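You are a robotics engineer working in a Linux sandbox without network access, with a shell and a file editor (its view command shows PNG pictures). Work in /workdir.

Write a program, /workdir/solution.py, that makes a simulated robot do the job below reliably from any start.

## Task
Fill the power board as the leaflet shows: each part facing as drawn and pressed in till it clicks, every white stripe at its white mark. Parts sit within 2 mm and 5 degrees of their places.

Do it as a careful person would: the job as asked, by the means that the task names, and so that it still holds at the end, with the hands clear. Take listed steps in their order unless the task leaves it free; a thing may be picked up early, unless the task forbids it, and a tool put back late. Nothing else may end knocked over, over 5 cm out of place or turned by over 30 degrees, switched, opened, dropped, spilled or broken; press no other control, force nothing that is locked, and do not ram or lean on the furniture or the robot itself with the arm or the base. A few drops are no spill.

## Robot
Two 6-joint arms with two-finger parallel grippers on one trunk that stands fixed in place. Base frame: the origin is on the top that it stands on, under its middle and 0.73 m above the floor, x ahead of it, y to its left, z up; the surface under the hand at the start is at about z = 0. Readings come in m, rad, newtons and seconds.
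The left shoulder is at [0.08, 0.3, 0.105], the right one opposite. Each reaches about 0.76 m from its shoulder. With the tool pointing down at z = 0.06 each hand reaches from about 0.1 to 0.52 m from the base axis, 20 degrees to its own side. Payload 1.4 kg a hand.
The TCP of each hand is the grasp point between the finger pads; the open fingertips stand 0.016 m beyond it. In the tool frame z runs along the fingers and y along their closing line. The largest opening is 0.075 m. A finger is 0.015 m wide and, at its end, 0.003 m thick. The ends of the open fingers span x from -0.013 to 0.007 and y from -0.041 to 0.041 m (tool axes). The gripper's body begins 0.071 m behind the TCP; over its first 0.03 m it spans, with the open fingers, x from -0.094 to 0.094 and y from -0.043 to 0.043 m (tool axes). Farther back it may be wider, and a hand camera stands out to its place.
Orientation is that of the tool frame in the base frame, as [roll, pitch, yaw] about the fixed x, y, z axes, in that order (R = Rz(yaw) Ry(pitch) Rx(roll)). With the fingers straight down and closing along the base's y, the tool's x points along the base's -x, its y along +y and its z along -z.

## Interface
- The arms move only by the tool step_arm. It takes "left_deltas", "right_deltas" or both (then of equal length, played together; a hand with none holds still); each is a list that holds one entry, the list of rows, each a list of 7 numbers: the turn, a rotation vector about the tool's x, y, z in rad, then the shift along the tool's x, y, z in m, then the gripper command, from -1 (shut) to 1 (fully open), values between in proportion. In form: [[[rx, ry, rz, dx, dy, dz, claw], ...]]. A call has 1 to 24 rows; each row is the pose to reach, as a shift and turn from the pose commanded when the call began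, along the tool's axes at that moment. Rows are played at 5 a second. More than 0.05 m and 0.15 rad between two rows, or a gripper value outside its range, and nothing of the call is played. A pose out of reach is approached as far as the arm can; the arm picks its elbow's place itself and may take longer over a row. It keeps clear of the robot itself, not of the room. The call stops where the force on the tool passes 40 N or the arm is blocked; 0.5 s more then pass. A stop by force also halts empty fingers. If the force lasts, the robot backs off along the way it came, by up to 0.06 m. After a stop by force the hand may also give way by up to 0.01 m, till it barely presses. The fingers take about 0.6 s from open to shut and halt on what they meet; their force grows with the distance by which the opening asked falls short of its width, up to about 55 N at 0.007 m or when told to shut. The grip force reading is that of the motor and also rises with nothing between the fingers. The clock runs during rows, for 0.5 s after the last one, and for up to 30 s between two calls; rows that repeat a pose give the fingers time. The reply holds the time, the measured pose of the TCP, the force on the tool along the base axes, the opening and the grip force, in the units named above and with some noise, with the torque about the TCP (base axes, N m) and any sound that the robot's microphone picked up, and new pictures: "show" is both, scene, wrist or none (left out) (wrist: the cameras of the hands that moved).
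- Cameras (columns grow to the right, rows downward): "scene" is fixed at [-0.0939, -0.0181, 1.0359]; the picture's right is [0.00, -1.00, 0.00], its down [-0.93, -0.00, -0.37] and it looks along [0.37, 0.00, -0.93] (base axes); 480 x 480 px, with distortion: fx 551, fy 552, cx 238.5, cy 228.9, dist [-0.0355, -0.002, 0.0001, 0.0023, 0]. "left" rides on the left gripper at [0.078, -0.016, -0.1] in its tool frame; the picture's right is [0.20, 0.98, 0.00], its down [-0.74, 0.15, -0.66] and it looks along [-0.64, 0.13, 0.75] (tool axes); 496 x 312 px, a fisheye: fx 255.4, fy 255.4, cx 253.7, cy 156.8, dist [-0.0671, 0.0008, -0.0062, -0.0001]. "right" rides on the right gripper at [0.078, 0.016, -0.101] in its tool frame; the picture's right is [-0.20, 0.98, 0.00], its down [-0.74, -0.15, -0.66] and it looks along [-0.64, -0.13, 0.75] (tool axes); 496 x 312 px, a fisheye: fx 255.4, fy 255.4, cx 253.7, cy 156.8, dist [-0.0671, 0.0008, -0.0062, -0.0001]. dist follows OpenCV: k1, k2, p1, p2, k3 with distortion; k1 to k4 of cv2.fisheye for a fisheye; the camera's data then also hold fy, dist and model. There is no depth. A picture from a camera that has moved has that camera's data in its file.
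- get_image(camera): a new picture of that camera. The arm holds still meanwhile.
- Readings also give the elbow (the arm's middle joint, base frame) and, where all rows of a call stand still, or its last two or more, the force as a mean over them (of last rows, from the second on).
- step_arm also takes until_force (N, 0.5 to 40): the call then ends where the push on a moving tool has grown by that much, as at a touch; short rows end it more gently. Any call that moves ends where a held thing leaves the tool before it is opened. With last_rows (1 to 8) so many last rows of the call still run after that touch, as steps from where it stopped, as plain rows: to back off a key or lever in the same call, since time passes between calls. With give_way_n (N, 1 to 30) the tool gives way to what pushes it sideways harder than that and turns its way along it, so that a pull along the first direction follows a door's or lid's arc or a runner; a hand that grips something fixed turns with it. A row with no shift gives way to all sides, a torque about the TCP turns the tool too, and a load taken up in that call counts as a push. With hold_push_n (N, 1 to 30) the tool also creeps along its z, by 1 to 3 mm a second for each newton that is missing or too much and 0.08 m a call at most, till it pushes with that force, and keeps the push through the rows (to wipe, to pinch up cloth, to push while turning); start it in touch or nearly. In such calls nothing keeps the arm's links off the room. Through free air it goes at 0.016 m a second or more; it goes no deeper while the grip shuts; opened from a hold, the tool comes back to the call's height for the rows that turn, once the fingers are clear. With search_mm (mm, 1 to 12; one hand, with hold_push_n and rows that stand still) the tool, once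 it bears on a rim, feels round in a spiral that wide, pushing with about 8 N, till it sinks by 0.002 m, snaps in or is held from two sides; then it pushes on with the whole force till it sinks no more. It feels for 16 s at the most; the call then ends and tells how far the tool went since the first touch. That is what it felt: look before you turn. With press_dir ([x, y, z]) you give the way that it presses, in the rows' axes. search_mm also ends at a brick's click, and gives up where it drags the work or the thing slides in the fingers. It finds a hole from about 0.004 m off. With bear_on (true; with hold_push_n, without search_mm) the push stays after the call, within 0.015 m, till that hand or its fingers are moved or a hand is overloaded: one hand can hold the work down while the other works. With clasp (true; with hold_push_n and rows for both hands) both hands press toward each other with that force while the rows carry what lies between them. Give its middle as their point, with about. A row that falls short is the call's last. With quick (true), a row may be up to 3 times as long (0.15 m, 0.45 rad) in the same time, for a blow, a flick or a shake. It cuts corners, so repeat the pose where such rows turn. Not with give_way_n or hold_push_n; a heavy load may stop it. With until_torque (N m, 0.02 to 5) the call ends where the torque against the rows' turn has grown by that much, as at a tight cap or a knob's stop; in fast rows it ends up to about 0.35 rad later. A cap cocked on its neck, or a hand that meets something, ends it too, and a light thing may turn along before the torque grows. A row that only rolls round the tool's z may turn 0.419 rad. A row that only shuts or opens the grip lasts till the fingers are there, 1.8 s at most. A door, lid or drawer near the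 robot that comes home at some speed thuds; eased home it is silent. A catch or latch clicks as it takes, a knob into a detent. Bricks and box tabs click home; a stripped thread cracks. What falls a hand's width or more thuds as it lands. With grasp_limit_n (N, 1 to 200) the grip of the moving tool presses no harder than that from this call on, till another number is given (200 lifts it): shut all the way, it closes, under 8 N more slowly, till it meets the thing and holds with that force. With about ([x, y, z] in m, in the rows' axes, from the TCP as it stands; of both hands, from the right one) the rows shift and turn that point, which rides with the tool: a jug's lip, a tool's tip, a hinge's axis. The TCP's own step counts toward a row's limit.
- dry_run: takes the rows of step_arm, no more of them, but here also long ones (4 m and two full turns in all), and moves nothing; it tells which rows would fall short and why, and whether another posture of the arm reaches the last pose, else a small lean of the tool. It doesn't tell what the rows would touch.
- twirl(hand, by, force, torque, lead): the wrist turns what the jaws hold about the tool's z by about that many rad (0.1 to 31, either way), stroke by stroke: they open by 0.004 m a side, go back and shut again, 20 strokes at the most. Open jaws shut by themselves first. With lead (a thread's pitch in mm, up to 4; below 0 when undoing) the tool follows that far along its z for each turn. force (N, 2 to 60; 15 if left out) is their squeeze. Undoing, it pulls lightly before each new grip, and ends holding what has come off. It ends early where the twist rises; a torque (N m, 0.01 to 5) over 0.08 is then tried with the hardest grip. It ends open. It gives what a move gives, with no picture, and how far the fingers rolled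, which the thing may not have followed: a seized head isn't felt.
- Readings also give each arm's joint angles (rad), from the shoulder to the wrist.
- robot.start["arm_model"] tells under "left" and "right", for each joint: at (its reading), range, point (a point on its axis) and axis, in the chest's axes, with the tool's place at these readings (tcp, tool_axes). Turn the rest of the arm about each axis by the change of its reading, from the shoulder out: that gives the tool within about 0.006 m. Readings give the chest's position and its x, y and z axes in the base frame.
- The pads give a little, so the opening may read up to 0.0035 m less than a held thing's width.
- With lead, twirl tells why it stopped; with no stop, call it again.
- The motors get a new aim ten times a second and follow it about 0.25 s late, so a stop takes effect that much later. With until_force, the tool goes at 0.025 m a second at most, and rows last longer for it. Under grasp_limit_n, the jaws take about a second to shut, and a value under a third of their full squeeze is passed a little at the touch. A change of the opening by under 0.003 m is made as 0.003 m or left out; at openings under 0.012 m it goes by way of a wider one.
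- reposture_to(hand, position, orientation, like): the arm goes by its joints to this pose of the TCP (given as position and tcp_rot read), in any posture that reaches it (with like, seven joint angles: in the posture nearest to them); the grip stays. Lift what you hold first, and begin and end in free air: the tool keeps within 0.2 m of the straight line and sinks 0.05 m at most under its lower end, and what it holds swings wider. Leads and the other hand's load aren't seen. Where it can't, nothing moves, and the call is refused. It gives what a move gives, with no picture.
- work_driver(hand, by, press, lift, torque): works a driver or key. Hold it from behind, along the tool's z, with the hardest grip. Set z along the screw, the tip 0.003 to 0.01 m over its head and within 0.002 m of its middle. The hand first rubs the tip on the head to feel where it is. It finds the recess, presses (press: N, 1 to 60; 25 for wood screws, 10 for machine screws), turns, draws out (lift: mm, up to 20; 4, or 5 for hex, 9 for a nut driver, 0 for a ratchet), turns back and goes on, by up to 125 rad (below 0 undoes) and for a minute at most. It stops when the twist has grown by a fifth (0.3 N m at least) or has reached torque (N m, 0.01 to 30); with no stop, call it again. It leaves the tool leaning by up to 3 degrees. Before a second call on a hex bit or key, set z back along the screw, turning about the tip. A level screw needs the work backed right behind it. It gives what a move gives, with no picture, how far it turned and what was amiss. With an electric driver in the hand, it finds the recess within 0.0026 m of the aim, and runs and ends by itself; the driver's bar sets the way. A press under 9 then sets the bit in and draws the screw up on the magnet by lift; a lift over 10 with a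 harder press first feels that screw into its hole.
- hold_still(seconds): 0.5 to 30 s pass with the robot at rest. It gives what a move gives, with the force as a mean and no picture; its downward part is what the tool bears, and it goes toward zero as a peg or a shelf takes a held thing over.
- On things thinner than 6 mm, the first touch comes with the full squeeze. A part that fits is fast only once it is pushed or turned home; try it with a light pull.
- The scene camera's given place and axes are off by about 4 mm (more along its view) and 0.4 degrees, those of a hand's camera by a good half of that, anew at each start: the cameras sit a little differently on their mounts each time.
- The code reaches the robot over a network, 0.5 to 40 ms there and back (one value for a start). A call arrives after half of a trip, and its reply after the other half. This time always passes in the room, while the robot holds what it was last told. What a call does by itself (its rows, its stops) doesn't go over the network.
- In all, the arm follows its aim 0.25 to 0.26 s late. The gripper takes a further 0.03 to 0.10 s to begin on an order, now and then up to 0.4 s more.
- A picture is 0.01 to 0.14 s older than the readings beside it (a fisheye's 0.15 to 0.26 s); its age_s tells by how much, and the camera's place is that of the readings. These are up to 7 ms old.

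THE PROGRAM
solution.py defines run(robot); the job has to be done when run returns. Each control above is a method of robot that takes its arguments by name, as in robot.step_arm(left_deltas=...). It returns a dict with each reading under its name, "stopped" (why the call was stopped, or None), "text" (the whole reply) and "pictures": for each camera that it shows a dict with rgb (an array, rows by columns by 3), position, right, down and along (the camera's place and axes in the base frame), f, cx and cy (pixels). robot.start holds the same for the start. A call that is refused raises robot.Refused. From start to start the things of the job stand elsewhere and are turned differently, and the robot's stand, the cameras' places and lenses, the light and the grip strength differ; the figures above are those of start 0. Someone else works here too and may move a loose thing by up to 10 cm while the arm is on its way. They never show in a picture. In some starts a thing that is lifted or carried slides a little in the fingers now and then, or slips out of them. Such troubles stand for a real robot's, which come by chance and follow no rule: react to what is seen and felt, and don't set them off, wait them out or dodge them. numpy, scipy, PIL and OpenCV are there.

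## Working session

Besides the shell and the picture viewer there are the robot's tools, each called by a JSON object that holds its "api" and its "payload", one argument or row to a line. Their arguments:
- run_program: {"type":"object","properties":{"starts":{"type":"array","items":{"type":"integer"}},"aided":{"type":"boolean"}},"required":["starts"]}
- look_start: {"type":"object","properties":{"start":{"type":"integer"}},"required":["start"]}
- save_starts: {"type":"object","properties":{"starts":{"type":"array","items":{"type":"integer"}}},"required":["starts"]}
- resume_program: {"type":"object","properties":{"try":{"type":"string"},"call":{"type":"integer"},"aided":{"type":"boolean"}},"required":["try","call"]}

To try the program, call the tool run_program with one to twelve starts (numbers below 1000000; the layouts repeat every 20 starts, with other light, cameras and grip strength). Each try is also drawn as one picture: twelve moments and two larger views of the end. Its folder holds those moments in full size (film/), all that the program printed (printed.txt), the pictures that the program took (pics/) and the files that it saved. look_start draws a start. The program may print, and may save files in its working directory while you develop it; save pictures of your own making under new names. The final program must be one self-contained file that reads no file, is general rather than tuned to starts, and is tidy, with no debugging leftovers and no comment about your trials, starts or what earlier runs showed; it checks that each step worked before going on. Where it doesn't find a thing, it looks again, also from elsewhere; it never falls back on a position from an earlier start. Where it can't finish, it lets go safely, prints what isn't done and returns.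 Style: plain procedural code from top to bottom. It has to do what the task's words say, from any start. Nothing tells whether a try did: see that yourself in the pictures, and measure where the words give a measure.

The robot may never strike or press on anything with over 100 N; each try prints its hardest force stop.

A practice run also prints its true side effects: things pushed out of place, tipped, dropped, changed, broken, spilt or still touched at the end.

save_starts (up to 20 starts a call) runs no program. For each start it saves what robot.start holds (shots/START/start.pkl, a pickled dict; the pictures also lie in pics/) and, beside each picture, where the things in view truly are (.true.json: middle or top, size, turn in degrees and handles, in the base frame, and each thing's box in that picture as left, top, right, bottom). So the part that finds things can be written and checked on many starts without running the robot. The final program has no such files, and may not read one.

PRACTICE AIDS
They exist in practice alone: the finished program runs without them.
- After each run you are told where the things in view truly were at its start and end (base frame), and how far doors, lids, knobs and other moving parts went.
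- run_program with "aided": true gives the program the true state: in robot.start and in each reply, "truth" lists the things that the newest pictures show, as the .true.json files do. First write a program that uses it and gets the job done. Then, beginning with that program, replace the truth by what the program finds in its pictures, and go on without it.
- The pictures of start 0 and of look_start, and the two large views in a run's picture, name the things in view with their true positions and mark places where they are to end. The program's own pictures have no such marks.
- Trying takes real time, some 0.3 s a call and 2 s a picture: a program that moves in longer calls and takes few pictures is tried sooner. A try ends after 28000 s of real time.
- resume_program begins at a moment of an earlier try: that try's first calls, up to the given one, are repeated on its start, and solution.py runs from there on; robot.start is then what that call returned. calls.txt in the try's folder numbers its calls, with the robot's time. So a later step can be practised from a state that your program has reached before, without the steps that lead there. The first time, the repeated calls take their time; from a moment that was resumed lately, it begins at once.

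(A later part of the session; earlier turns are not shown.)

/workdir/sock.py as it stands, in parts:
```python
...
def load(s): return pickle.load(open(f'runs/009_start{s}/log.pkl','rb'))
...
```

{"api": "run_program", "payload": {
  "starts": [34,25,51,37,75,40,41,24],
  "aided": true
}}

```text
start 34: the program ran to its end; ended at 1845 s after 1096 calls; force stops 0; side effects: none; picture: runs/024_start34/film.png
truly, at the start (base frame, m): striped capacitor middle [0.444, 0.237, 0.018], turned -40.0 degrees; striped capacitor middle [0.157, -0.07, 0.018], turned 85.0 degrees; striped capacitor middle [0.452, 0.031, 0.022], turned -58.0 degrees; board relay middle [0.327, 0.215, 0.008], turned 173.0 degrees; board relay middle [0.487, -0.065, 0.008], turned -119.0 degrees; ring choke middle [0.419, 0.128, 0.026], turned 44.0 degrees; finned rectifier middle [0.513, -0.367, 0.013], turned -78.0 degrees; board transformer middle [0.501, -0.141, 0.022], turned 89.0 degrees; terminal block middle [0.123, -0.173, 0.008], turned 117.0 degrees; cartridge fuse middle [0.219, -0.114, 0.005], turned -32.0 degrees; cartridge fuse middle [0.353, -0.415, 0.005], turned -154.0 degrees; control card middle [0.176, -0.28, 0.006], turned -159.0 degrees; gas nozzle middle [0.36, 0.3, 0.039], turned -90.0 degrees; grey parts pad middle [0.35, -0.305, 0.011], turned -90.0 degrees; copper contact tip middle [0.26, 0.355, 0.021], turned -90.0 degrees; contact tip rack middle [0.26, 0.355, 0.006], turned -90.0 degrees
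truly, at the end (base frame, m): striped capacitor middle [0.399, -0.107, 0.043], turned -90.0 degrees; striped capacitor middle [0.399, -0.017, 0.043], turned -90.0 degrees; striped capacitor middle [0.399, -0.062, 0.043], turned -90.0 degrees; board relay middle [0.297, -0.013, 0.029], turned -90.0 degrees; board relay middle [0.297, -0.056, 0.029], turned -90.0 degrees; ring choke middle [0.357, 0.161, 0.026], turned 66.0 degrees; finned rectifier middle [0.4, -0.172, 0.038], turned -90.0 degrees; board transformer middle [0.346, -0.025, 0.037], turned -90.0 degrees; terminal block middle [0.295, -0.178, 0.028], turned -91.0 degrees; cartridge fuse middle [0.316, -0.112, 0.029], turned -90.0 degrees; cartridge fuse middle [0.289, -0.112, 0.029], turned -90.0 degrees; control card middle [0.337, -0.166, 0.044], turned -90.0 degrees; copper contact tip middle [0.26, 0.355, 0.021], turned -90.0 degrees; push rivet middle [0.24, -0.472, 0.014], turned -90.0 degrees; contact tip rack middle [0.26, 0.355, 0.006], turned -90.0 degrees; fan housing middle [0.36, -0.505, 0.021], turned -90.0 degrees
True S12+14 109.7
0 fus E1.0 E1.0 Pr top 12N Ir1 97s 
1 fus Pr top 12N Ir1 47s 
2 rel E1.1 E1.1(1/179) Pl? Pl Hl 17N Ir1 96s 
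3 rel Pr Hr 17N Il1 74s 
4 ter E1.1 Pr Hr Il? 12N Il1 77s 
5 cho E1.0 pull! Pl! E1.0 Pl! E1.0 pull! Pr! E1.0 Gl? E1.0 pull! Pr! E1.0 pull! Pl! E1.1 pull! Pr! E1.0 Gl? E1.0 pull! Pr! 448s FAILED
A step was broken off: the transformer has slipped out of the fingers
6 tra E1.0 Pr Hr Il? Hl Hr lose-tra IlSLIP S4+1(tra405/88) lose-tra E0.0(405/88) S12+1 E1.2 Pl Hl Hr 17N Il1 354s 
7 con E1.3 Pr Hr 7N Il1 74s 
8 rec E1.0 Pr Hr Hl 17N Ir1 95s 
A step was broken off: the capacitor has slipped out of the fingers
9 cap E1.3 E1.4 E1.3 lose-cap PlSLIP S4+1 E1.3 Pr Hr 17N Il1 178s 
10 cap Pl? Pl Hl? Hl 17N Ir1 95s 
11 cap Pl? Pl Hl 17N Ir1 93s 
VERDICT 5cho:d253z-8a-24t0
t1845 cpu284 mem476

start 25: the program ran to its end; ended at 1588 s after 1050 calls; force stops 0; side effects: none; picture: runs/024_start25/film.png
truly, at the start (base frame, m): striped capacitor middle [0.2, 0.14, 0.018], turned -99.0 degrees; striped capacitor middle [0.503, 0.092, 0.018], turned 127.0 degrees; striped capacitor middle [0.348, 0.305, 0.018], turned 139.0 degrees; board relay middle [0.509, 0.267, 0.008], turned -119.0 degrees; board relay middle [0.471, 0.019, 0.008], turned -179.0 degrees; ring choke middle [0.258, 0.147, 0.028], turned -119.0 degrees; finned rectifier middle [0.16, -0.22, 0.013], turned -138.0 degrees; board transformer middle [0.462, -0.305, 0.022], turned -134.0 degrees; terminal block middle [0.209, 0.0, 0.008], turned -141.0 degrees; cartridge fuse middle [0.255, 0.023, 0.005], turned 88.0 degrees; cartridge fuse middle [0.382, -0.302, 0.005], turned -40.0 degrees; control card middle [0.183, -0.091, 0.006], turned 166.0 degrees; gas nozzle middle [0.36, 0.4, 0.039], turned -90.0 degrees; pink parts pad middle [0.346, 0.207, 0.006], turned -93.0 degrees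; grey parts pad middle [0.35, -0.205, 0.011], turned -90.0 degrees; fan housing middle [0.36, -0.405, 0.021], turned -90.0 degrees
truly, at the end (base frame, m): striped capacitor middle [0.399, 0.083, 0.043], turned -90.0 degrees; striped capacitor middle [0.399, -0.007, 0.043], turned -90.0 degrees; striped capacitor middle [0.399, 0.038, 0.043], turned -90.0 degrees; board relay middle [0.297, 0.044, 0.029], turned -90.0 degrees; board relay middle [0.297, 0.087, 0.029], turned -90.0 degrees; ring choke middle [0.348, 0.008, 0.034], turned 91.0 degrees; finned rectifier middle [0.4, -0.072, 0.038], turned -90.0 degrees; board transformer middle [0.346, 0.075, 0.037], turned -90.0 degrees; terminal block middle [0.295, -0.078, 0.028], turned -89.0 degrees; cartridge fuse middle [0.316, -0.011, 0.029], turned 90.0 degrees; cartridge fuse middle [0.289, -0.012, 0.029], turned -90.0 degrees; control card middle [0.337, -0.066, 0.044], turned -90.0 degrees; gas nozzle middle [0.36, 0.4, 0.039], turned -90.0 degrees; copper contact tip middle [0.26, 0.455, 0.021], turned -90.0 degrees; fan housing middle [0.36, -0.405, 0.021], turned -90.0 degrees; push rivet middle [0.24, -0.417, 0.014], turned -90.0 degrees
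True S12+14 116.0
0 fus E1.0 E1.0 Pl top 12N Il1 96s 
1 fus Pr top 12N Ir2 60s 
2 rel E1.2 E1.2(1/180) Pl? Pr Hr 17N Il2 116s 
3 rel Pl Hl 17N Ir1 79s 
4 ter E1.2 Pl Hl 17N Ir2 92s 
5 cho E1.0 pull! Pl! lose-cho E0.0(102/102) S12+1 E1.1(1/116) Pr Hr Hl 17N Ir3 252s 
6 tra E1.2 Pr Hr 17N Il2 96s 
7 con E1.1 Pr Hr 7N Il1 85s 
8 rec E0.9 Pl? Pl Hl blk blk blk blk blk Ir!5 Hr Hl 17N Ir2 276s 
9 cap E1.4 E1.3 E1.2 Pl Hl 17N Ir3 135s 
10 cap Pl Hl 22N Ir3 100s 
11 cap Pl Hl 17N Ir1 80s 
VERDICT ALL OK
t1588 cpu212 mem458

start 51: the program ran to its end; ended at 1955 s after 1188 calls; force stops 0; side effects: none; picture: runs/024_start51/film.png
truly, at the start (base frame, m): striped capacitor middle [0.449, 0.23, 0.022], turned -43.0 degrees; striped capacitor middle [0.443, 0.42, 0.018], turned -163.0 degrees; striped capacitor middle [0.195, 0.338, 0.018], turned 116.0 degrees; board relay middle [0.188, 0.147, 0.008], turned 161.0 degrees; board relay middle [0.235, 0.239, 0.012], turned -77.0 degrees; ring choke middle [0.244, 0.026, 0.008], turned 42.0 degrees; finned rectifier middle [0.188, -0.174, 0.013], turned -168.0 degrees; board transformer middle [0.16, 0.009, 0.022], turned -91.0 degrees; terminal block middle [0.204, -0.052, 0.008], turned -163.0 degrees; cartridge fuse middle [0.289, -0.207, 0.005], turned -75.0 degrees; cartridge fuse middle [0.513, -0.203, 0.005], turned -108.0 degrees; control card middle [0.446, 0.134, 0.011], turned 19.0 degrees; fan housing middle [0.36, -0.305, 0.021], turned -90.0 degrees; pink parts pad middle [0.35, 0.305, 0.006], turned -90.0 degrees; push rivet middle [0.24, -0.272, 0.014], turned -90.0 degrees; push rivet middle [0.24, -0.317, 0.014], turned -90.0 degrees
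truly, at the end (base frame, m): striped capacitor middle [0.399, 0.138, 0.043], turned -90.0 degrees; striped capacitor middle [0.399, 0.183, 0.043], turned -90.0 degrees; striped capacitor middle [0.325, 0.27, 0.029], turned -171.0 degrees; board relay middle [0.297, 0.187, 0.029], turned -90.0 degrees; board relay middle [0.297, 0.144, 0.029], turned -90.0 degrees; ring choke middle [0.348, 0.108, 0.034], turned 89.0 degrees; finned rectifier middle [0.4, 0.028, 0.038], turned -90.0 degrees; board transformer middle [0.346, 0.175, 0.037], turned -90.0 degrees; terminal block middle [0.295, 0.022, 0.028], turned -90.0 degrees; cartridge fuse middle [0.315, 0.089, 0.034], turned -93.0 degrees; cartridge fuse middle [0.289, 0.088, 0.029], turned -90.0 degrees; control card middle [0.337, 0.034, 0.044], turned -90.0 degrees; push rivet middle [0.24, -0.407, 0.014], turned -90.0 degrees; gas nozzle middle [0.36, 0.5, 0.039], turned -90.0 degrees; push rivet middle [0.24, -0.362, 0.014], turned -90.0 degrees; shaft cap middle [0.27, -0.49, 0.006], turned -90.0 degrees
True S12+14 114.0
0 fus E0.9 E0.9 Pr top blk Ir!1 E0.9 Pr Dr? E1.0 Pr top blk Ir!7 E1.1 Pl top Il!1 E1.0 Gl? lose-fus E0.0(27/8) S12+1(fus231/55) lose-fus E0.0(231/55) S4+1(fus91/10) lose-fus E0.0(91/10) S12+1(fus276/37) lose-fus E0.0(276/37) Gr? 545s FAILED
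1 fus S4+0-fus E0.9 Gl? E1.0(10/10) E1.1 Gl? lose-fus S4+2(fus441/73) E1.1 lose-fus E0.0(441/73) S12+1(fus217/32) lose-fus E0.0(217/32) S4+1(fus20/4) E1.1 Pl Dl? E0.9 Pl top 12N Il1 344s 
2 rel E1.1 E1.0(1/8) Pr Hr 17N Il1 93s 
3 rel Pl Hl 26N Ir2 83s 
4 ter E1.1(2/8) Pl Hl 17N blk Ir1 78s 
5 cho E1.1 Pr Hr 34N Il1 102s 
6 tra E1.1 Pr Hr 17N Il2 104s 
7 con E1.3(1/14) Pl Hl 7N Ir1 77s 
8 rec E0.9(2/7) Pr Hr 17N Il1 80s 
9 cap E1.3 E1.4 E1.3 Pl? Pl Hl? Hl Hr 22Nt Il1 165s 
A step was broken off: the capacitor has slipped out of the fingers
10 cap Pl lose-cap HlSLIP S4+1 E1.1 Pl Hl 17N Ir2 164s 
VERDICT 0fus:d1z5a-3t34 11cap:d45z0a0t0
t1955 cpu298 mem464

start 37: the program ran to its end; ended at 1241 s after 775 calls; force stops 0; side effects: none; picture: runs/024_start37/film.png
truly, at the start (base frame, m): striped capacitor middle [0.386, 0.227, 0.018], turned -163.0 degrees; striped capacitor middle [0.472, -0.037, 0.018], turned 1.0 degrees; striped capacitor middle [0.29, 0.261, 0.018], turned -179.0 degrees; board relay middle [0.133, 0.09, 0.008], turned 165.0 degrees; board relay middle [0.457, 0.025, 0.008], turned 153.0 degrees; ring choke middle [0.099, -0.031, 0.008], turned 84.0 degrees; finned rectifier middle [0.174, -0.391, 0.013], turned -62.0 degrees; board transformer middle [0.546, -0.388, 0.022], turned -72.0 degrees; terminal block middle [0.348, -0.406, 0.008], turned 160.0 degrees; cartridge fuse middle [0.204, -0.21, 0.005], turned -48.0 degrees; cartridge fuse middle [0.167, -0.052, 0.005], turned -49.0 degrees; control card middle [0.319, -0.264, 0.018], turned -34.0 degrees; gas nozzle middle [0.36, 0.3, 0.039], turned -90.0 degrees; grey parts pad middle [0.35, -0.305, 0.011], turned -90.0 degrees; copper contact tip middle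 [0.26, 0.355, 0.021], turned -90.0 degrees; contact tip rack middle [0.26, 0.355, 0.006], turned -90.0 degrees
truly, at the end (base frame, m): striped capacitor middle [0.399, -0.062, 0.043], turned -90.0 degrees; striped capacitor middle [0.399, -0.107, 0.043], turned -90.0 degrees; striped capacitor middle [0.399, -0.017, 0.043], turned -90.0 degrees; board relay middle [0.297, -0.013, 0.029], turned -90.0 degrees; board relay middle [0.297, -0.056, 0.029], turned -90.0 degrees; ring choke middle [0.348, -0.092, 0.034], turned 90.0 degrees; finned rectifier middle [0.4, -0.172, 0.038], turned -89.0 degrees; board transformer middle [0.346, -0.025, 0.037], turned -89.0 degrees; terminal block middle [0.295, -0.178, 0.028], turned -90.0 degrees; cartridge fuse middle [0.289, -0.113, 0.029], turned -90.0 degrees; cartridge fuse middle [0.316, -0.112, 0.029], turned -90.0 degrees; control card middle [0.337, -0.166, 0.044], turned -90.0 degrees; copper contact tip middle [0.26, 0.355, 0.021], turned -90.0 degrees; push rivet middle [0.24, -0.472, 0.014], turned -90.0 degrees; contact tip rack middle [0.26, 0.355, 0.006], turned -90.0 degrees; gas diffuser middle [0.26, 0.5, 0.011], turned -90.0 degrees
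True S12+14 119.0
0 fus E1.0 E0.9 Pr top 12N Ir1 90s 
1 fus Pr top 12N Ir1 52s 
2 rel E1.1 E1.1 Pl Hl 17N Ir2 109s 
3 rel Pl Hl 17N Ir1 72s 
4 ter E0.9(4/11) Pr Hr 7N Il2 88s 
5 cho E1.0 Pl Hl 17N Ir1 88s 
6 tra E1.2 Pr Hr! Hr 17N Il1 111s 
7 con E1.0 Pr Hr 7N Il1 81s 
8 rec E1.0 Pr Hr Hl 12N Ir1 103s 
9 cap E1.2 E1.3 E1.4 Pl? Pl Hl? Hl 17N Ir1 136s 
10 cap Pl Hl 17N Ir1 78s 
11 cap Pl Hl! Hl? Hl 17N Ir1 108s 
VERDICT ALL OK
t1241 cpu178 mem468

start 75: the program ran to its end; ended at 1299 s after 815 calls; force stops 1, the hardest at 40 N; side effects: none; picture: runs/024_start75/film.png
truly, at the start (base frame, m): striped capacitor middle [0.475, 0.127, 0.018], turned 82.0 degrees; striped capacitor middle [0.256, 0.231, 0.023], turned -140.0 degrees; striped capacitor middle [0.154, 0.318, 0.018], turned -83.0 degrees; board relay middle [0.15, 0.23, 0.008], turned 10.0 degrees; board relay middle [0.478, 0.224, 0.008], turned -148.0 degrees; ring choke middle [0.332, 0.423, 0.008], turned 45.0 degrees; finned rectifier middle [0.4, -0.199, 0.013], turned 15.0 degrees; board transformer middle [0.222, 0.082, 0.016], turned -99.0 degrees; terminal block middle [0.226, 0.009, 0.008], turned 163.0 degrees; cartridge fuse middle [0.116, -0.065, 0.005], turned -166.0 degrees; cartridge fuse middle [0.377, -0.15, 0.017], turned -149.0 degrees; control card middle [0.477, 0.007, 0.006], turned -118.0 degrees; fan housing middle [0.36, -0.305, 0.021], turned -90.0 degrees; pink parts pad middle [0.35, 0.305, 0.006], turned -90.0 degrees; push rivet middle [0.24, -0.272, 0.014], turned -90.0 degrees; push rivet middle [0.24, -0.317, 0.014], turned -90.0 degrees
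truly, at the end (base frame, m): striped capacitor middle [0.399, 0.183, 0.043], turned -90.0 degrees; striped capacitor middle [0.399, 0.138, 0.043], turned -90.0 degrees; striped capacitor middle [0.399, 0.093, 0.043], turned -90.0 degrees; board relay middle [0.296, 0.144, 0.029], turned -90.0 degrees; board relay middle [0.297, 0.187, 0.029], turned -90.0 degrees; ring choke middle [0.348, 0.108, 0.034], turned -90.0 degrees; finned rectifier middle [0.4, 0.028, 0.038], turned -90.0 degrees; board transformer middle [0.346, 0.175, 0.037], turned -90.0 degrees; terminal block middle [0.295, 0.022, 0.028], turned -90.0 degrees; cartridge fuse middle [0.316, 0.089, 0.029], turned -90.0 degrees; cartridge fuse middle [0.289, 0.088, 0.029], turned -90.0 degrees; control card middle [0.337, 0.034, 0.044], turned -90.0 degrees; push rivet middle [0.24, -0.407, 0.014], turned -90.0 degrees; push rivet middle [0.24, -0.362, 0.014], turned -90.0 degrees; shaft cap middle [0.27, -0.49, 0.006], turned -90.0 degrees; rivet rack middle [0.24, -0.34, 0.008], turned -90.0 degrees
True S12+14 114.3
0 fus E1.0(5/2) E0.8 Pl top 12N Il1 92s 
1 fus Pr top 12N Ir1 46s 
2 rel E1.1 E1.0 Pl Hl 17N Ir1 90s 
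3 rel Pl! E1.1 Pl Hl Hr 17N Il1 114s 
4 ter E1.1(2/11) Pl Hl blk blk 17N Ir5 120s 
5 cho E1.0 Pl Hl 12N Ir1 75s 
6 tra E1.1 Pr Hr 17N Il1 91s 
7 con E1.3 Pl Hl 12N Ir2 98s 
8 rec E0.9(7/179) Pr? Pr Hr 12N Il1 91s 
9 cap E1.2 E1.4 E1.1(6/13) Pl Hl? Hl Hr 17N Il1 165s 
10 cap Pl Hl 17N blk Ir1 81s 
11 cap Pr! E1.3 Pl Hl 17N Ir1 114s 
VERDICT 3rel:d1z0a0t4
t1299 cpu195 mem444

start 40: the program ran to its end; ended at 1444 s after 912 calls; force stops 0; side effects: none; picture: runs/024_start40/film.png
truly, at the start (base frame, m): striped capacitor middle [0.519, 0.27, 0.018], turned 100.0 degrees; striped capacitor middle [0.243, 0.341, 0.018], turned -178.0 degrees; striped capacitor middle [0.388, 0.305, 0.018], turned 48.0 degrees; board relay middle [0.465, 0.085, 0.008], turned -165.0 degrees; board relay middle [0.235, 0.142, 0.008], turned -107.0 degrees; ring choke middle [0.47, -0.06, 0.008], turned -154.0 degrees; finned rectifier middle [0.359, -0.29, 0.016], turned 151.0 degrees; board transformer middle [0.496, -0.326, 0.022], turned 3.0 degrees; terminal block middle [0.163, -0.032, 0.008], turned 64.0 degrees; cartridge fuse middle [0.206, -0.041, 0.005], turned 95.0 degrees; cartridge fuse middle [0.135, -0.192, 0.005], turned 118.0 degrees; control card middle [0.166, -0.116, 0.006], turned -45.0 degrees; gas nozzle middle [0.36, 0.4, 0.039], turned -90.0 degrees; pink parts pad middle [0.363, 0.187, 0.006], turned -94.0 degrees; grey parts pad middle [0.35, -0.205, 0.011], turned -90.0 degrees; fan housing middle [0.36, -0.405, 0.021], turned -90.0 degrees
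truly, at the end (base frame, m): striped capacitor middle [0.399, 0.038, 0.043], turned -90.0 degrees; striped capacitor middle [0.399, -0.007, 0.043], turned -90.0 degrees; striped capacitor middle [0.399, 0.083, 0.043], turned -90.0 degrees; board relay middle [0.297, 0.087, 0.029], turned -90.0 degrees; board relay middle [0.297, 0.044, 0.029], turned -90.0 degrees; ring choke middle [0.348, 0.008, 0.034], turned 90.0 degrees; finned rectifier middle [0.4, -0.072, 0.038], turned -89.0 degrees; board transformer middle [0.346, 0.075, 0.037], turned -90.0 degrees; terminal block middle [0.295, -0.078, 0.028], turned -91.0 degrees; cartridge fuse middle [0.316, -0.012, 0.029], turned 90.0 degrees; cartridge fuse middle [0.289, -0.013, 0.029], turned 90.0 degrees; control card middle [0.337, -0.066, 0.044], turned -90.0 degrees; gas nozzle middle [0.36, 0.4, 0.039], turned -90.0 degrees; copper contact tip middle [0.26, 0.455, 0.021], turned -90.0 degrees; fan housing middle [0.36, -0.405, 0.021], turned -90.0 degrees; push rivet middle [0.24, -0.417, 0.014], turned -90.0 degrees
True S12+14 113.8
0 fus E0.9 lose-fus E0.0(68/2) S12+1 E0.9 Pl top 12N Il1 163s 
1 fus Pr top 12N Ir1 49s 
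2 rel E1.1 E1.1(1/179) Pl? Pr Hr Hl Hr 17N Il1 161s 
3 rel Pr Hr 17N Il1 75s 
4 ter E1.2 Pr Hr 12N Il1 81s 
5 cho E1.0 Pr Hr 12N Il2 92s 
6 tra E1.0 Pr Hr 17N Il2 100s 
7 con E1.2 Pr Hr 7N Il1 83s 
8 rec E0.9 Pr Hr 17N Il1 88s 
9 cap E1.3 E1.4 E1.3 Pl Hl blk Ir!8 12N Ir1 210s 
10 cap Pl Hl 17N Ir1 87s 
11 cap Pl Hl? Hl Hr 17N Il1 138s 
VERDICT ALL OK
t1444 cpu201 mem464

start 41: the program ran to its end; ended at 1997 s after 1268 calls; force stops 1, the hardest at 40 N; side effects: none; picture: runs/024_start41/film.png
truly, at the start (base frame, m): striped capacitor middle [0.246, 0.125, 0.018], turned -151.0 degrees; striped capacitor middle [0.405, 0.138, 0.018], turned -82.0 degrees; striped capacitor middle [0.5, -0.094, 0.018], turned -42.0 degrees; board relay middle [0.242, -0.255, 0.008], turned 117.0 degrees; board relay middle [0.113, -0.045, 0.008], turned -50.0 degrees; ring choke middle [0.173, -0.254, 0.008], turned -97.0 degrees; finned rectifier middle [0.499, -0.508, 0.013], turned -16.0 degrees; board transformer middle [0.323, -0.488, 0.019], turned -5.0 degrees; terminal block middle [0.195, -0.341, 0.008], turned 57.0 degrees; cartridge fuse middle [0.476, -0.147, 0.005], turned 34.0 degrees; cartridge fuse middle [0.224, -0.148, 0.005], turned 156.0 degrees; control card middle [0.463, -0.294, 0.006], turned 154.0 degrees; gas nozzle middle [0.36, 0.2, 0.039], turned -90.0 degrees; grey parts pad middle [0.35, -0.405, 0.011], turned -90.0 degrees; copper contact tip middle [0.26, 0.255, 0.021], turned -90.0 degrees; contact tip rack middle [0.26, 0.255, 0.006], turned -90.0 degrees
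truly, at the end (base frame, m): striped capacitor middle [0.399, -0.117, 0.043], turned -90.0 degrees; striped capacitor middle [0.399, -0.162, 0.043], turned -90.0 degrees; striped capacitor middle [0.399, -0.207, 0.043], turned -90.0 degrees; board relay middle [0.297, -0.156, 0.029], turned -90.0 degrees; board relay middle [0.297, -0.113, 0.029], turned -90.0 degrees; ring choke middle [0.348, -0.192, 0.034], turned -90.0 degrees; finned rectifier middle [0.16, 0.062, 0.013], turned 63.0 degrees; board transformer middle [0.346, -0.125, 0.037], turned -90.0 degrees; terminal block middle [0.295, -0.278, 0.028], turned -90.0 degrees; cartridge fuse middle [0.289, -0.212, 0.029], turned 90.0 degrees; cartridge fuse middle [0.316, -0.212, 0.029], turned 90.0 degrees; control card middle [0.337, -0.266, 0.044], turned -90.0 degrees; gas diffuser middle [0.26, 0.4, 0.011], turned -90.0 degrees; grey parts pad middle [0.339, -0.41, 0.011], turned -85.0 degrees; copper contact tip middle [0.26, 0.255, 0.021], turned -90.0 degrees; push rivet middle [0.24, -0.572, 0.014], turned -90.0 degrees
True S12+14(rec12/3) 111.8
0 fus E1.0 E0.9 Pr top 26N Ir1 94s 
1 fus Pr top 12N Ir2 60s 
2 rel E0.9 E1.1 Pl Hl 17N Ir1 97s 
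3 rel Pr Hr 17N Il1 69s 
4 ter E1.1 Pr Hr Hl 17N Ir1 116s 
5 cho E1.1(1/8) Pr Hr! Hr Hl Hr! Dr? E0.7(3/122) Pl? lose-cho E0.0(87/179) S12+1 E1.0(0/169) Pr! E1.0(1/165) Gr? E1.1(2/170) Pr Hr 12N Il1 378s 
6 tra E1.2 Pr Hr 7N Il2 95s 
7 con E1.0 Pr Hr Hl 34N blk Ir1 112s 
A step was broken off: the rectifier has slipped out of the fingers
8 rec E0.9(12/90) Pr! E0.9(9/179) Pr lose-rec HrSLIP S4+1(rec200/114) lose-rec E0.0(200/114) S12+1 E0.6(10/135) Pr? E0.6(19/179) Pr! E0.8(19/178) Pr? E0.7(21/180) Pr Hr! Hr! Hr! Dr? E0.8(11/179) Pl Hl! 429s FAILED
9 cap E1.3 E1.3 E1.2 Pl Hl? Hl 12N Ir1 132s 
10 cap Pl? Pl Dl? E1.4(7/0) Pl? Pl Hl 17N Ir3 164s 
11 cap Pr Hr Hl 17N Ir2 124s 
VERDICT 8rec:d411z-25a153t90
t1997 cpu278 mem483

start 24: the program ran to its end; ended at 1140 s after 711 calls; force stops 0; side effects: none; picture: runs/024_start24/film.png
truly, at the start (base frame, m): striped capacitor middle [0.389, 0.51, 0.018], turned 89.0 degrees; striped capacitor middle [0.45, 0.336, 0.017], turned -37.0 degrees; striped capacitor middle [0.166, 0.146, 0.018], turned -113.0 degrees; board relay middle [0.349, 0.288, 0.017], turned 81.0 degrees; board relay middle [0.227, 0.506, 0.008], turned -9.0 degrees; ring choke middle [0.182, 0.295, 0.014], turned 29.0 degrees; finned rectifier middle [0.249, -0.142, 0.016], turned -126.0 degrees; board transformer middle [0.071, -0.124, 0.022], turned 62.0 degrees; terminal block middle [0.151, -0.039, 0.008], turned 176.0 degrees; cartridge fuse middle [0.156, 0.056, 0.005], turned 13.0 degrees; cartridge fuse middle [0.409, -0.176, 0.005], turned -22.0 degrees; control card middle [0.432, 0.058, 0.006], turned 121.0 degrees; fan housing middle [0.31, -0.255, 0.021], turned -90.0 degrees; pink parts pad middle [0.298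, 0.361, 0.006], turned -88.0 degrees; fan rotor middle [0.345, -0.415, 0.012], turned -90.0 degrees; cooling fan leaflet middle [0.574, -0.42, 0.133], turned -90.0 degrees
truly, at the end (base frame, m): striped capacitor middle [0.349, 0.143, 0.043], turned -90.0 degrees; striped capacitor middle [0.349, 0.188, 0.043], turned -90.0 degrees; striped capacitor middle [0.349, 0.233, 0.043], turned -90.0 degrees; board relay middle [0.247, 0.237, 0.029], turned -90.0 degrees; board relay middle [0.247, 0.194, 0.029], turned -90.0 degrees; ring choke middle [0.298, 0.158, 0.034], turned 91.0 degrees; finned rectifier middle [0.35, 0.078, 0.038], turned -90.0 degrees; board transformer middle [0.296, 0.225, 0.037], turned -90.0 degrees; terminal block middle [0.245, 0.072, 0.028], turned -90.0 degrees; cartridge fuse middle [0.266, 0.138, 0.029], turned 90.0 degrees; cartridge fuse middle [0.239, 0.137, 0.029], turned 90.0 degrees; control card middle [0.287, 0.084, 0.044], turned -90.0 degrees; fan rotor middle [0.345, -0.415, 0.012], turned -90.0 degrees; pink parts pad middle [0.299, 0.361, 0.006], turned -88.0 degrees; shaft cap middle [0.22, -0.44, 0.006], turned -90.0 degrees; gas nozzle middle [0.31, 0.55, 0.039], turned -90.0 degrees
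True S12+14 110.0
0 fus E0.9 E1.0 Pl top 12N Il1 87s 
1 fus Pr top 12N Ir2 56s 
2 rel E1.4(2/16) E1.0 Pl 17N Il2 78s 
3 rel Pl Hl 12N Ir1 68s 
4 ter E1.1 Pl Hl 12N Ir1 78s 
5 cho E1.0(1/25) Gl? E1.0 Pl Hl 12N Ir1 102s 
6 tra E1.0 Pr Hr 22N Il1 80s 
7 con E1.2 Pl Hl 7N Ir1 78s 
8 rec E0.9(0/9) Pr Hr 17N Il2 92s 
9 cap E1.3 E1.3 E1.2 Pr Hr? Hr 17N Il2 134s 
10 cap Pl Hl 12N Ir2 88s 
11 cap Pl Hl 17N Ir1 83s 
VERDICT ALL OK
t1140 cpu167 mem465
```

```bash
cd /workdir; awk '/^FILL 5/{f=1} /^FILL 6/{f=0} f' runs/024_start34/trace.txt | cut -c1-190 | sed -n 1,60p
```

```text
FILL 5 choke
EXAMINE choke 502.4 [418,127,26]
    506.7 follow/travel   l p[364.0,135.3,113.8] e[-7,-13,11,-12,5,7] f[2.4,-1.5,1.7] w23.8
  view#94 left m0 examine/take_stock
    512.2 follow/travel   l p[353.4,110.6,101.2] e[6,16,-18,10,16,-6] f[-1.1,3.6,-0.7] w23.8
  view#95 left m43 examine/take_stock
=> E1.0 [418,127,26] [  0. -10.]
  fit#56 examine
 way left 1512 0.3 direct w12 hold9.1
 way right 309 2.9 direct w12 hold8.0
PICK left choke 512.2
    516.4 follow/travel   r p[299.7,-419.9,170.7] e[8,-14,-17,12,15,-11] f[-1.4,-0.4,-2.8] w41.8
    517.5 grip/pick   l p[353.5,110.0,101.5] e[5,16,-17,10,15,-4] f[0.0,2.5,-0.2] w26.9
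    522.3 follow/travel   l p[415.0,128.8,82.1] e[-4,17,-18,11,-6,15] f[-6.1,2.7,-0.4] w26.9
  view#96 left m0 pick/take_up
  fit#57 choke s0.84 t[0.3,1.0,0.6] d[0.4,-0.1,0.1]  true[0,0,0]y44t0
    524.4 follow/glide   l p[413.0,121.8,57.5] e[6,18,10,-5,10,12] f[-0.5,0.8,1.7] w26.9
  settle [-0.1,-0.1,0.2][0.4,-0.1,-0.4] -> [-0.1,-0.1,0.2][0.4,-0.1,-0.4]
  view#97 left m0 pick/take_up
  fit#58 choke s0.90 t[0.7,1.9,1.3] d[0.9,0.4,-0.3]  true[-1,-1,1]y44t0
    526.7 follow/glide   l p[415.6,124.5,38.0] e[7,23,8,-7,11,14] f[-0.2,1.2,1.0] w26.9
    527.9 follow/settle   l p[415.6,124.4,36.2] e[7,18,9,-10,12,13] f[-0.9,1.1,1.1] w26.9
  settle [-0.0,-0.1,-0.0][0.3,-1.1,1.3] -> [0.2,-0.2,0.2][-0.0,-1.0,-0.5]
    529.6 follow/glide   l p[416.5,124.1,32.0] e[8,13,17,-12,13,-11] f[-0.4,0.0,0.7] w26.9
    531.0 grip/close_on   l p[417.0,124.1,32.3] e[7,14,17,-10,11,-7] f[0.3,-0.5,4.6] w12.2
PULL
    532.3 grip/pull_out   r p[299.6,-420.3,172.6] e[6,-11,-12,10,9,-7] f[1.8,-1.1,-1.4] w0.0
    535.1 grip/let_go   l p[416.8,124.3,32.4] e[7,15,16,-10,10,-4] f[-0.6,0.2,1.8] w26.2
    536.7 follow/glide   l p[417.3,124.0,46.8] e[6,-30,-13,9,9,-4] f[0.3,0.9,-2.9] w26.2
    538.2 follow/glide   l p[417.3,123.8,82.4] e[-5,-25,-17,13,9,-11] f[-0.3,-0.3,-2.3] w26.2
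=> Pl!
EXAMINE choke 538.2 [420,127,25]
    540.2 follow/travel   l p[409.1,154.8,84.6] e[-1,-26,16,-15,-9,-3] f[5.0,-1.7,0.6] w26.2
  view#98 left m0 examine/take_stock
    544.9 follow/travel   l p[363.8,103.6,100.4] e[6,12,8,-6,15,-9] f[0.3,1.6,1.2] w26.2
  view#99 left m16 examine/take_stock
=> E1.0 [419,128,26] [  0. -10.]
  fit#59 examine
 way left 1624 0.5 direct w12 hold9.1
 way right 430 2.9 direct w12 hold8.0
PICK left choke 544.9
    547.5 grip/pick   l p[363.9,103.6,100.3] e[5,11,8,-6,14,-9] f[-0.4,0.6,1.4] w26.2
    549.9 follow/travel   l p[424.6,137.9,83.2] e[0,15,-13,8,-9,-7] f[-3.0,1.7,-1.3] w26.2
  view#100 left m3 pick/take_up
  fit#60 choke s1.04 t[-0.8,-0.3,1.7] d[-1.5,-0.9,-0.5]  true[1,0,0]y46t0
    552.1 follow/glide   l p[424.1,134.1,58.3] e[4,20,11,-7,-8,13] f[0.5,0.2,1.0] w26.2
  settle [0.1,0.0,-0.2][0.5,0.0,0.9] -> [0.1,0.0,-0.2][0.5,0.0,0.9]
  view#101 left m3 pick/take_up
  fit#61 choke s1.14 t[-0.6,-0.4,-0.2] d[1.5,0.3,-0.0]  true[-1,-1,0]y46t0
    554.3 follow/glide   l p[422.9,132.3,36.2] e[6,17,13,-9,-9,9] f[0.1,0.6,1.7] w26.2
  settle [-0.1,0.1,0.3][-0.7,0.7,-0.3] -> [-0.1,0.1,0.3][-0.7,0.7,-0.3]
    556.0 follow/glide   l p[422.3,132.6,30.5] e[8,14,7,-4,-9,9] f[1.1,0.6,1.6] w26.2
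    557.4 grip/close_on   l p[422.4,132.5,30.5] e[8,14,6,-3,-8,9] f[1.3,1.1,2.6] w16.7
    558.7 grip/close_on   l p[422.3,132.3,30.4] e[8,14,6,-3,-7,9] f[0.1,1.0,1.4] w26.5
    560.3 follow/glide   l p[421.8,134.1,44.2] e[-5,-27,-16,10,-8,-11] f[0.1,-0.8,-2.3] w26.5
    562.0 follow/glide   l p[421.7,142.5,87.9] e[-3,-24,-24,15,8,-6] f[0.3,-0.5,-2.0] w26.5
=> Pl!
EXAMINE choke 562.0 [419,127,26]
    564.5 follow/travel   l p[396.1,102.5,85.3] e[6,-23,8,-2,15,5] f[3.4,-3.3,0.9] w26.5
  view#102 left m18 examine/take_stock
```

```bash
cd /workdir; awk '/^FILL 5/{f=1} /^FILL 6/{f=0} f' runs/024_start34/trace.txt | grep -A14 PULL | cut -c1-150 | grep -e PULL -e pull_out -e '=>' | head -40; echo; awk '/^FILL 5/{f=1} /^FILL 6/{f=0} f' runs/024_start25/trace.txt | grep -B3 -A16 PULL | cut -c1-170; python - <<'E'
import json,glob
for n in (14,5):
    for t in json.load(open(glob.glob(f'/workdir/shots/{n}/pics/*scene*.true.json')[0])):
        if 'pad' in str(t) or 'choke' in str(t): print(n,t)
E
```

```text
PULL
    532.3 grip/pull_out   r p[299.6,-420.3,172.6] e[6,-11,-12,10,9,-7] f[1.8,-1.1,-1.4] w0.0
=> Pl!
=> E1.0 [419,128,26] [  0. -10.]
PULL
    597.8 grip/pull_out   l p[301.2,420.3,173.9] e[-3,-17,-1,5,-6,-13] f[0.7,-0.6,0.1] w0.0
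=> Pr!
PULL
    692.8 grip/pull_out   l p[299.3,419.0,170.2] e[-5,17,-21,13,-8,-10] f[-1.0,-1.8,-1.7] w0.0
    701.6 push/pull_out   l p[311.6,128.9,21.6] e[-2,59,75,195,-124,33] f[1.0,-0.8,16.7] w0.0
    708.5 push/pull_out   l p[315.1,123.5,29.0] e[-1,10,2,11,-13,2] f[-1.5,0.6,2.2] w0.0
=> Pr!
PULL
    745.3 grip/pull_out   r p[296.1,-419.2,170.2] e[0,-7,6,7,-9,-5] f[3.5,-1.3,2.8] w0.0
    754.6 push/pull_out   r p[317.2,94.6,23.5] e[-2,110,84,161,-109,19] f[-1.2,-2.2,18.4] w0.0
    761.9 push/pull_out   r p[317.2,100.6,29.1] e[-2,2,4,11,-20,-2] f[0.3,-4.2,1.2] w0.0
=> Pl!
PULL
    802.8 grip/pull_out   l p[298.8,421.2,172.7] e[-4,17,-12,5,3,-8] f[-0.5,-0.9,-1.1] w0.0
    812.3 push/pull_out   l p[308.4,139.7,26.3] e[-2,67,59,73,-217,9] f[0.8,0.3,18.8] w0.0
    819.1 push/pull_out   l p[309.8,135.7,29.8] e[-2,2,1,1,-16,-1] f[0.1,2.3,2.0] w0.0
=> Pr!
PULL
    926.2 grip/pull_out   l p[299.5,419.5,171.4] e[-4,-11,11,-14,-7,10] f[1.0,0.8,0.1] w0.0
    935.8 push/pull_out   l p[294.1,131.1,21.8] e[-3,56,69,199,-160,37] f[2.3,-0.7,15.8] w0.0
    942.8 push/pull_out   l p[297.0,125.9,28.7] e[-2,10,3,8,-20,0] f[-1.8,3.3,3.4] w0.0
=> Pr!

  settle [-0.0,0.1,0.1][-0.5,-0.6,-0.8] -> [-0.0,0.1,0.1][-0.5,-0.6,-0.8]
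    582.4 follow/glide   l p[239.8,164.3,44.6] e[-2,14,7,-10,8,-8] f[-0.1,-1.4,2.3] w26.0
    583.7 grip/close_on   l p[239.8,164.4,44.6] e[-2,14,7,-9,8,1] f[-1.0,-1.3,2.3] w12.0
PULL
    585.0 grip/pull_out   r p[300.9,-419.1,167.7] e[-8,-9,-1,-2,-12,8] f[2.0,-1.5,3.2] w0.0
    588.1 follow/travel out of reach ['right hand out of reach,approached as far as the arm can: row 11 (row 11: the arm would meet the other arm; short by 0.019 m and 0.
    589.0 follow/travel out of reach ['right hand out of reach,approached as far as the arm can: row 1 (row 1: the arm would meet the other arm; short by 0.018 m and 0.03
    589.8 follow/travel out of reach ['right hand out of reach,approached as far as the arm can: row 1 (row 1: the arm would meet the other arm; short by 0.019 m and 0.03
    590.9 grip/let_go   l p[239.5,164.7,44.1] e[-2,12,6,-8,8,3] f[0.0,-0.6,0.9] w26.0
    592.5 follow/glide   l p[240.1,164.3,58.4] e[-2,-15,-17,12,7,4] f[-0.9,-0.5,-2.7] w26.0
    594.0 follow/glide   l p[241.3,163.9,94.1] e[-6,-13,-18,17,7,-9] f[-0.2,-0.5,-2.3] w26.0
=> Pl!
EXAMINE choke 594.0 [242,168,25]
    596.2 follow/travel   l p[201.5,175.9,95.1] e[-1,-1,14,-20,7,5] f[1.2,0.3,2.0] w26.0
  view#109 left m0 examine/take_stock
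    600.4 follow/travel   r p[296.7,-422.0,169.6] e[2,-10,7,12,13,-7] f[4.5,-0.7,1.9] w0.0
    605.6 follow/travel   l p[241.9,161.9,112.7] e[1,11,-15,7,12,-9] f[-1.1,3.3,-2.4] w26.0
  view#110 left m55 examine/take_stock
LOSE choke
=> E0.0(102/102) [242,168,25] [  0. -12.]
```

View /workdir/runs/024_start34/film.png

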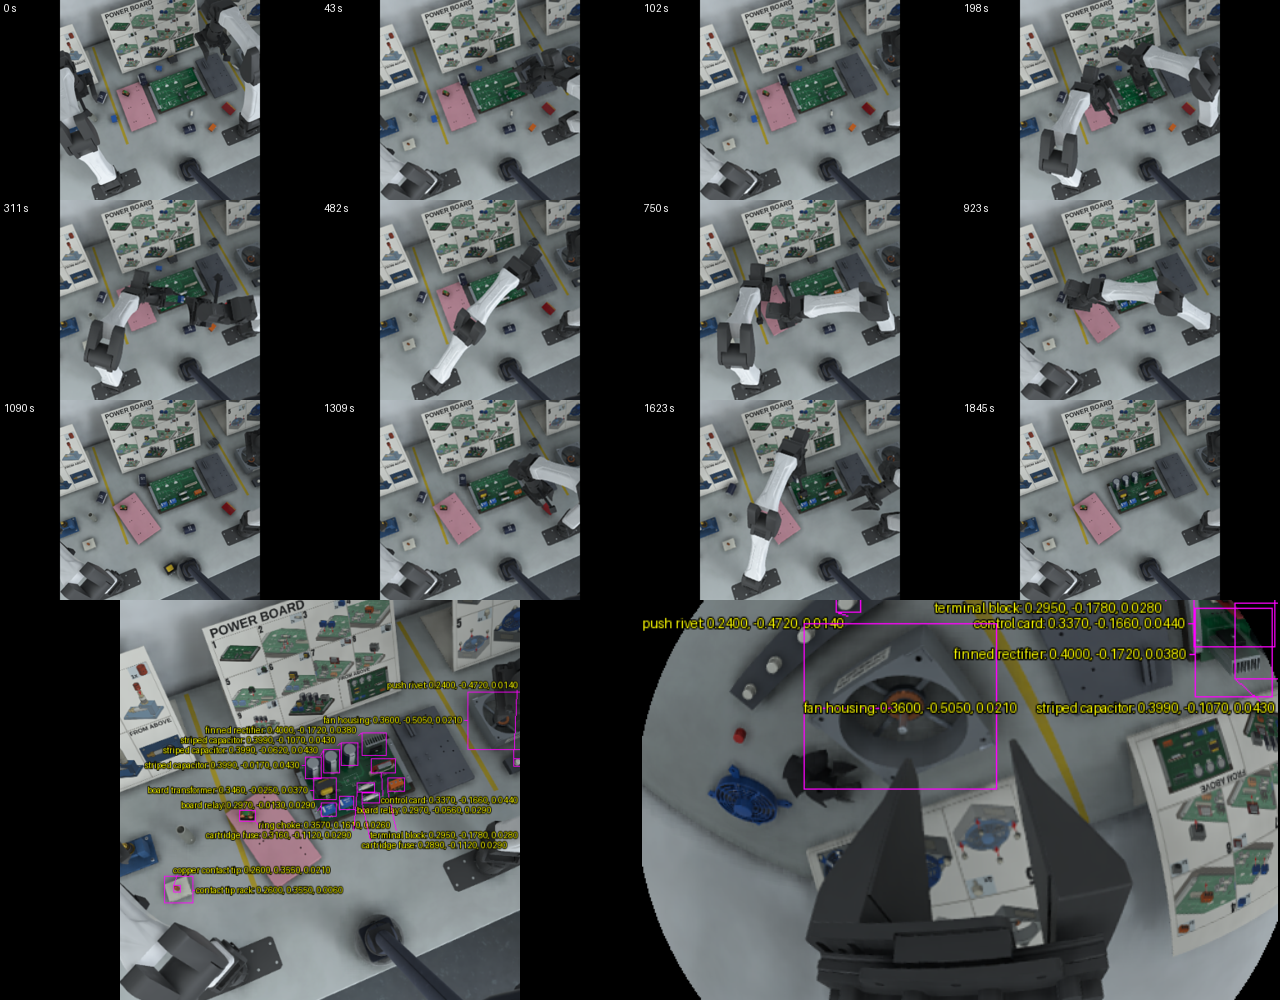

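```bash
cd /workdir; awk '/^FILL 5/{f=1} /^FILL 6/{f=0} f' runs/024_start34/trace.txt | grep -B2 -A12 PULL | cut -c1-130 | sed -n 30,95p; cat runs/024_start34/calls.txt | sed -n '380,384p' | cut -c1-300; python - <<'E'
import json,glob
for n in (14,5):
    d=json.load(open(glob.glob(f'/workdir/shots/{n}/pics/*scene*.true.json')[0]))
    for t in (d if isinstance(d,list) else d.get('things',[])):
        if 'pad' in str(t) or 'choke' in str(t): print(n,t)
    if not isinstance(d,list): print(d.keys())
E
```

```text
    615.1 follow/travel   l p[407.9,150.5,126.3] e[-3,13,-15,13,12,13] f[-3.5,1.4,-2.9] w0.0
  view#106 left m0 examine/take_stock
--
    690.1 follow/glide   r p[397.6,137.8,33.7] e[2,19,9,-7,-12,10] f[-0.2,1.0,2.6] w26.2
    691.4 grip/close_on   r p[396.8,138.5,33.7] e[2,19,10,-7,-8,-1] f[0.3,-0.1,3.6] w12.2
PULL
    692.8 grip/pull_out   l p[299.3,419.0,170.2] e[-5,17,-21,13,-8,-10] f[-1.0,-1.8,-1.7] w0.0
    697.3 follow/travel   l p[315.3,130.2,63.4] e[5,12,9,-21,13,-12] f[-0.7,1.2,1.1] w0.0
    699.7 follow/glide   l p[317.0,127.8,29.5] e[3,6,15,-19,12,-12] f[1.6,-0.2,2.6] w0.0
    701.6 push/pull_out   l p[311.6,128.9,21.6] e[-2,59,75,195,-124,33] f[1.0,-0.8,16.7] w0.0
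    704.8 follow/glide   r p[397.0,131.2,35.6] e[6,-29,-47,25,-1,-20] f[-3.7,-6.3,-10.7] w11.9
    706.7 follow/glide   r p[395.9,131.1,35.5] e[9,-29,18,-49,-21,-19] f[5.3,3.7,2.5] w11.9
    708.5 push/pull_out   l p[315.1,123.5,29.0] e[-1,10,2,11,-13,2] f[-1.5,0.6,2.2] w0.0
    710.0 follow/glide   l p[316.4,128.5,65.1] e[-8,-12,-19,15,9,4] f[-0.1,-1.3,-3.4] w0.0
    714.0 follow/travel   l p[298.6,418.9,167.3] e[-6,17,-32,18,-12,16] f[-3.2,-1.9,-3.9] w0.0
    715.4 grip/let_go   r p[396.5,138.8,38.2] e[6,-26,13,-16,-2,-15] f[3.4,6.4,0.4] w25.8
    716.9 follow/glide   r p[396.7,140.5,54.0] e[5,-35,-16,15,-2,-11] f[0.2,-0.2,-2.1] w25.8
    718.5 follow/glide   r p[396.8,139.8,87.9] e[-6,24,-19,16,-11,11] f[-5.6,-5.9,-2.1] w25.8
--
    742.7 follow/glide   l p[391.1,144.5,35.4] e[2,15,8,-13,4,8] f[-0.2,1.2,1.2] w43.5
    744.0 grip/close_on   l p[393.1,146.6,35.5] e[3,15,6,-6,-9,3] f[-0.4,0.5,0.4] w28.9
PULL
    745.3 grip/pull_out   r p[296.1,-419.2,170.2] e[0,-7,6,7,-9,-5] f[3.5,-1.3,2.8] w0.0
    750.3 follow/travel   r p[319.7,96.4,64.1] e[0,17,-24,-4,11,-13] f[-2.4,-4.4,-0.5] w0.0
    752.7 follow/glide   r p[321.4,95.0,30.1] e[-6,13,22,-21,-11,-8] f[-1.0,0.1,2.3] w0.0
    754.6 push/pull_out   r p[317.2,94.6,23.5] e[-2,110,84,161,-109,19] f[-1.2,-2.2,18.4] w0.0
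    757.8 follow/glide   l p[387.2,157.3,52.0] e[3,-61,-56,25,-17,1] f[1.2,-0.2,-13.5] w28.2
    760.1 follow/glide   l p[388.3,155.0,43.4] e[13,32,28,-70,-27,3] f[-2.3,2.5,11.5] w28.6
    761.9 push/pull_out   r p[317.2,100.6,29.1] e[-2,2,4,11,-20,-2] f[0.3,-4.2,1.2] w0.0
    763.4 follow/glide   r p[322.4,97.1,67.6] e[-7,-32,-7,9,10,6] f[-0.6,1.1,-1.8] w0.0
    767.6 follow/travel   r p[300.4,-421.9,168.0] e[0,6,-21,17,16,18] f[-2.9,1.3,-3.1] w0.0
    769.8 grip/let_go   l p[393.7,148.6,43.2] e[10,31,22,-31,-13,-1] f[0.1,0.8,-0.6] w43.2
    771.4 follow/glide   l p[392.0,145.7,58.3] e[3,-21,-18,12,-10,-1] f[0.7,-0.5,-2.2] w43.2
    772.9 follow/glide   l p[393.3,149.3,93.9] e[-4,-20,-18,9,11,-9] f[-0.7,-1.6,-3.3] w43.2
--
    800.1 follow/glide   r p[390.1,143.3,39.5] e[6,26,-15,-10,13,11] f[-1.5,-4.1,0.5] w25.8
    801.5 grip/close_on   r p[389.7,143.7,39.4] e[5,25,-14,-11,12,0] f[-2.0,-4.8,1.9] w12.2
PULL
    802.8 grip/pull_out   l p[298.8,421.2,172.7] e[-4,17,-12,5,3,-8] f[-0.5,-0.9,-1.1] w0.0
    808.0 follow/travel   l p[313.3,142.7,68.3] e[5,18,-18,-11,-14,3] f[-0.6,2.6,-0.9] w0.0
    810.5 follow/glide   l p[312.7,141.4,31.5] e[2,11,11,-14,-12,-13] f[0.0,1.2,2.1] w0.0
    812.3 push/pull_out   l p[308.4,139.7,26.3] e[-2,67,59,73,-217,9] f[0.8,0.3,18.8] w0.0
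    815.4 follow/glide   r p[388.5,135.9,41.4] e[-1,-21,-64,36,10,-23] f[-2.8,-5.3,-11.2] w11.9
    817.4 follow/glide   r p[387.9,135.4,41.3] e[12,-27,18,-55,-14,-23] f[5.3,5.2,2.0] w11.9
    819.1 push/pull_out   l p[309.8,135.7,29.8] e[-2,2,1,1,-16,-1] f[0.1,2.3,2.0] w0.0
    820.7 follow/glide   l p[313.1,142.1,67.0] e[-6,-9,-22,17,14,-5] f[-0.5,0.1,-2.3] w0.0
    825.3 follow/travel   l p[299.6,420.8,168.9] e[-2,16,-26,-6,-8,15] f[-3.1,-2.2,-3.0] w0.0
    826.7 grip/let_go   r p[386.6,144.0,43.5] e[4,-25,13,-23,-3,-10] f[4.1,4.7,0.8] w25.8
    828.2 follow/glide   r p[387.6,145.3,62.9] e[4,-36,0,2,-2,-9] f[1.0,0.0,-1.0] w25.8
    829.8 follow/glide   r p[386.9,145.3,93.8] e[4,26,-22,22,-3,-9] f[-4.6,-7.5,-2.9] w25.8
--
    923.5 follow/glide   r p[357.6,154.0,37.2] e[4,20,16,-19,7,9] f[1.0,-0.6,1.8] w25.8
    924.8 grip/close_on   r p[357.3,154.8,37.2] e[4,20,16,-17,9,0] f[1.4,-0.2,5.3] w12.2
PULL
    926.2 grip/pull_out   l p[299.5,419.5,171.4] e[-4,-11,11,-14,-7,10] f[1.0,0.8,0.1] w0.0
    931.3 follow/travel   l p[300.5,129.9,65.2] e[-6,7,15,-19,12,-11] f[-0.6,-0.6,2.5] w0.0
    933.9 follow/glide   l p[299.7,129.0,30.8] e[1,8,20,-24,8,2] f[1.1,0.0,2.2] w0.0
    935.8 push/pull_out   l p[294.1,131.1,21.8] e[-3,56,69,199,-160,37] f[2.3,-0.7,15.8] w0.0
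    938.9 follow/glide   r p[358.2,149.0,39.0] e[0,-27,-57,49,14,-15] f[-3.8,-5.1,-11.8] w11.9
    940.9 follow/glide   r p[356.7,148.9,39.0] e[11,-29,19,-46,13,-15] f[4.8,5.4,1.2] w11.9
    942.8 push/pull_out   l p[297.0,125.9,28.7] e[-2,10,3,8,-20,0] f[-1.8,3.3,3.4] w0.0
    944.5 follow/glide   l p[300.2,130.5,64.6] e[-4,-10,-20,19,14,-9] f[-0.1,0.0,-2.0] w0.0
    946.8 grip/let_go   r p[356.7,153.9,40.6] e[4,-28,17,-27,7,-13] f[2.5,4.3,0.1] w25.8
    948.3 follow/glide   r p[356.3,153.7,54.6] e[4,-31,-19,17,6,-13] f[-1.2,0.4,-2.8] w25.8
    949.9 follow/glide   r p[355.1,152.6,90.3] e[-6,27,-24,19,-11,-9] f[-5.2,-7.4,-2.6] w25.8
=> Pr!
380 615.1 s get_image
381 617.7 s step_arm
382 620.3 s step_arm
383 620.3 s get_image
384 640.5 s step_arm
14 {'name': 'ring choke', 'centre': [0.419, 0.128, 0.026], 'size': [0.032, 0.018, 0.038], 'yaw': 44.0, 'tilt': 0, 'foot_top_z': [0.007, 0.045], 'box': [147, 216, 166, 233]}
14 {'name': 'grey parts pad', 'centre': [0.35, -0.305, 0.011], 'size': [0.12, 0.21, 0.021], 'yaw': -90.0, 'tilt': 0, 'foot_top_z': [0.0, 0.021], 'box': [324, 133, 423, 242]}
dict_keys(['time_s', 'things'])
5 {'name': 'ring choke', 'centre': [0.258, 0.147, 0.028], 'size': [0.032, 0.018, 0.038], 'yaw': -118.0, 'tilt': 5, 'foot_top_z': [0.008, 0.048], 'box': [166, 213, 181, 227]}
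5 {'name': 'pink parts pad', 'centre': [0.346, 0.207, 0.006], 'size': [0.12, 0.21, 0.012], 'yaw': -93.0, 'tilt': 0, 'foot_top_z': [0.0, 0.012], 'box': [121, 140, 191, 230]}
5 {'name': 'grey parts pad', 'centre': [0.35, -0.205, 0.011], 'size': [0.12, 0.21, 0.021], 'yaw': -90.0, 'tilt': 0, 'foot_top_z': [0.0, 0.021], 'box': [299, 162, 359, 253]}
dict_keys(['time_s', 'things'])
```

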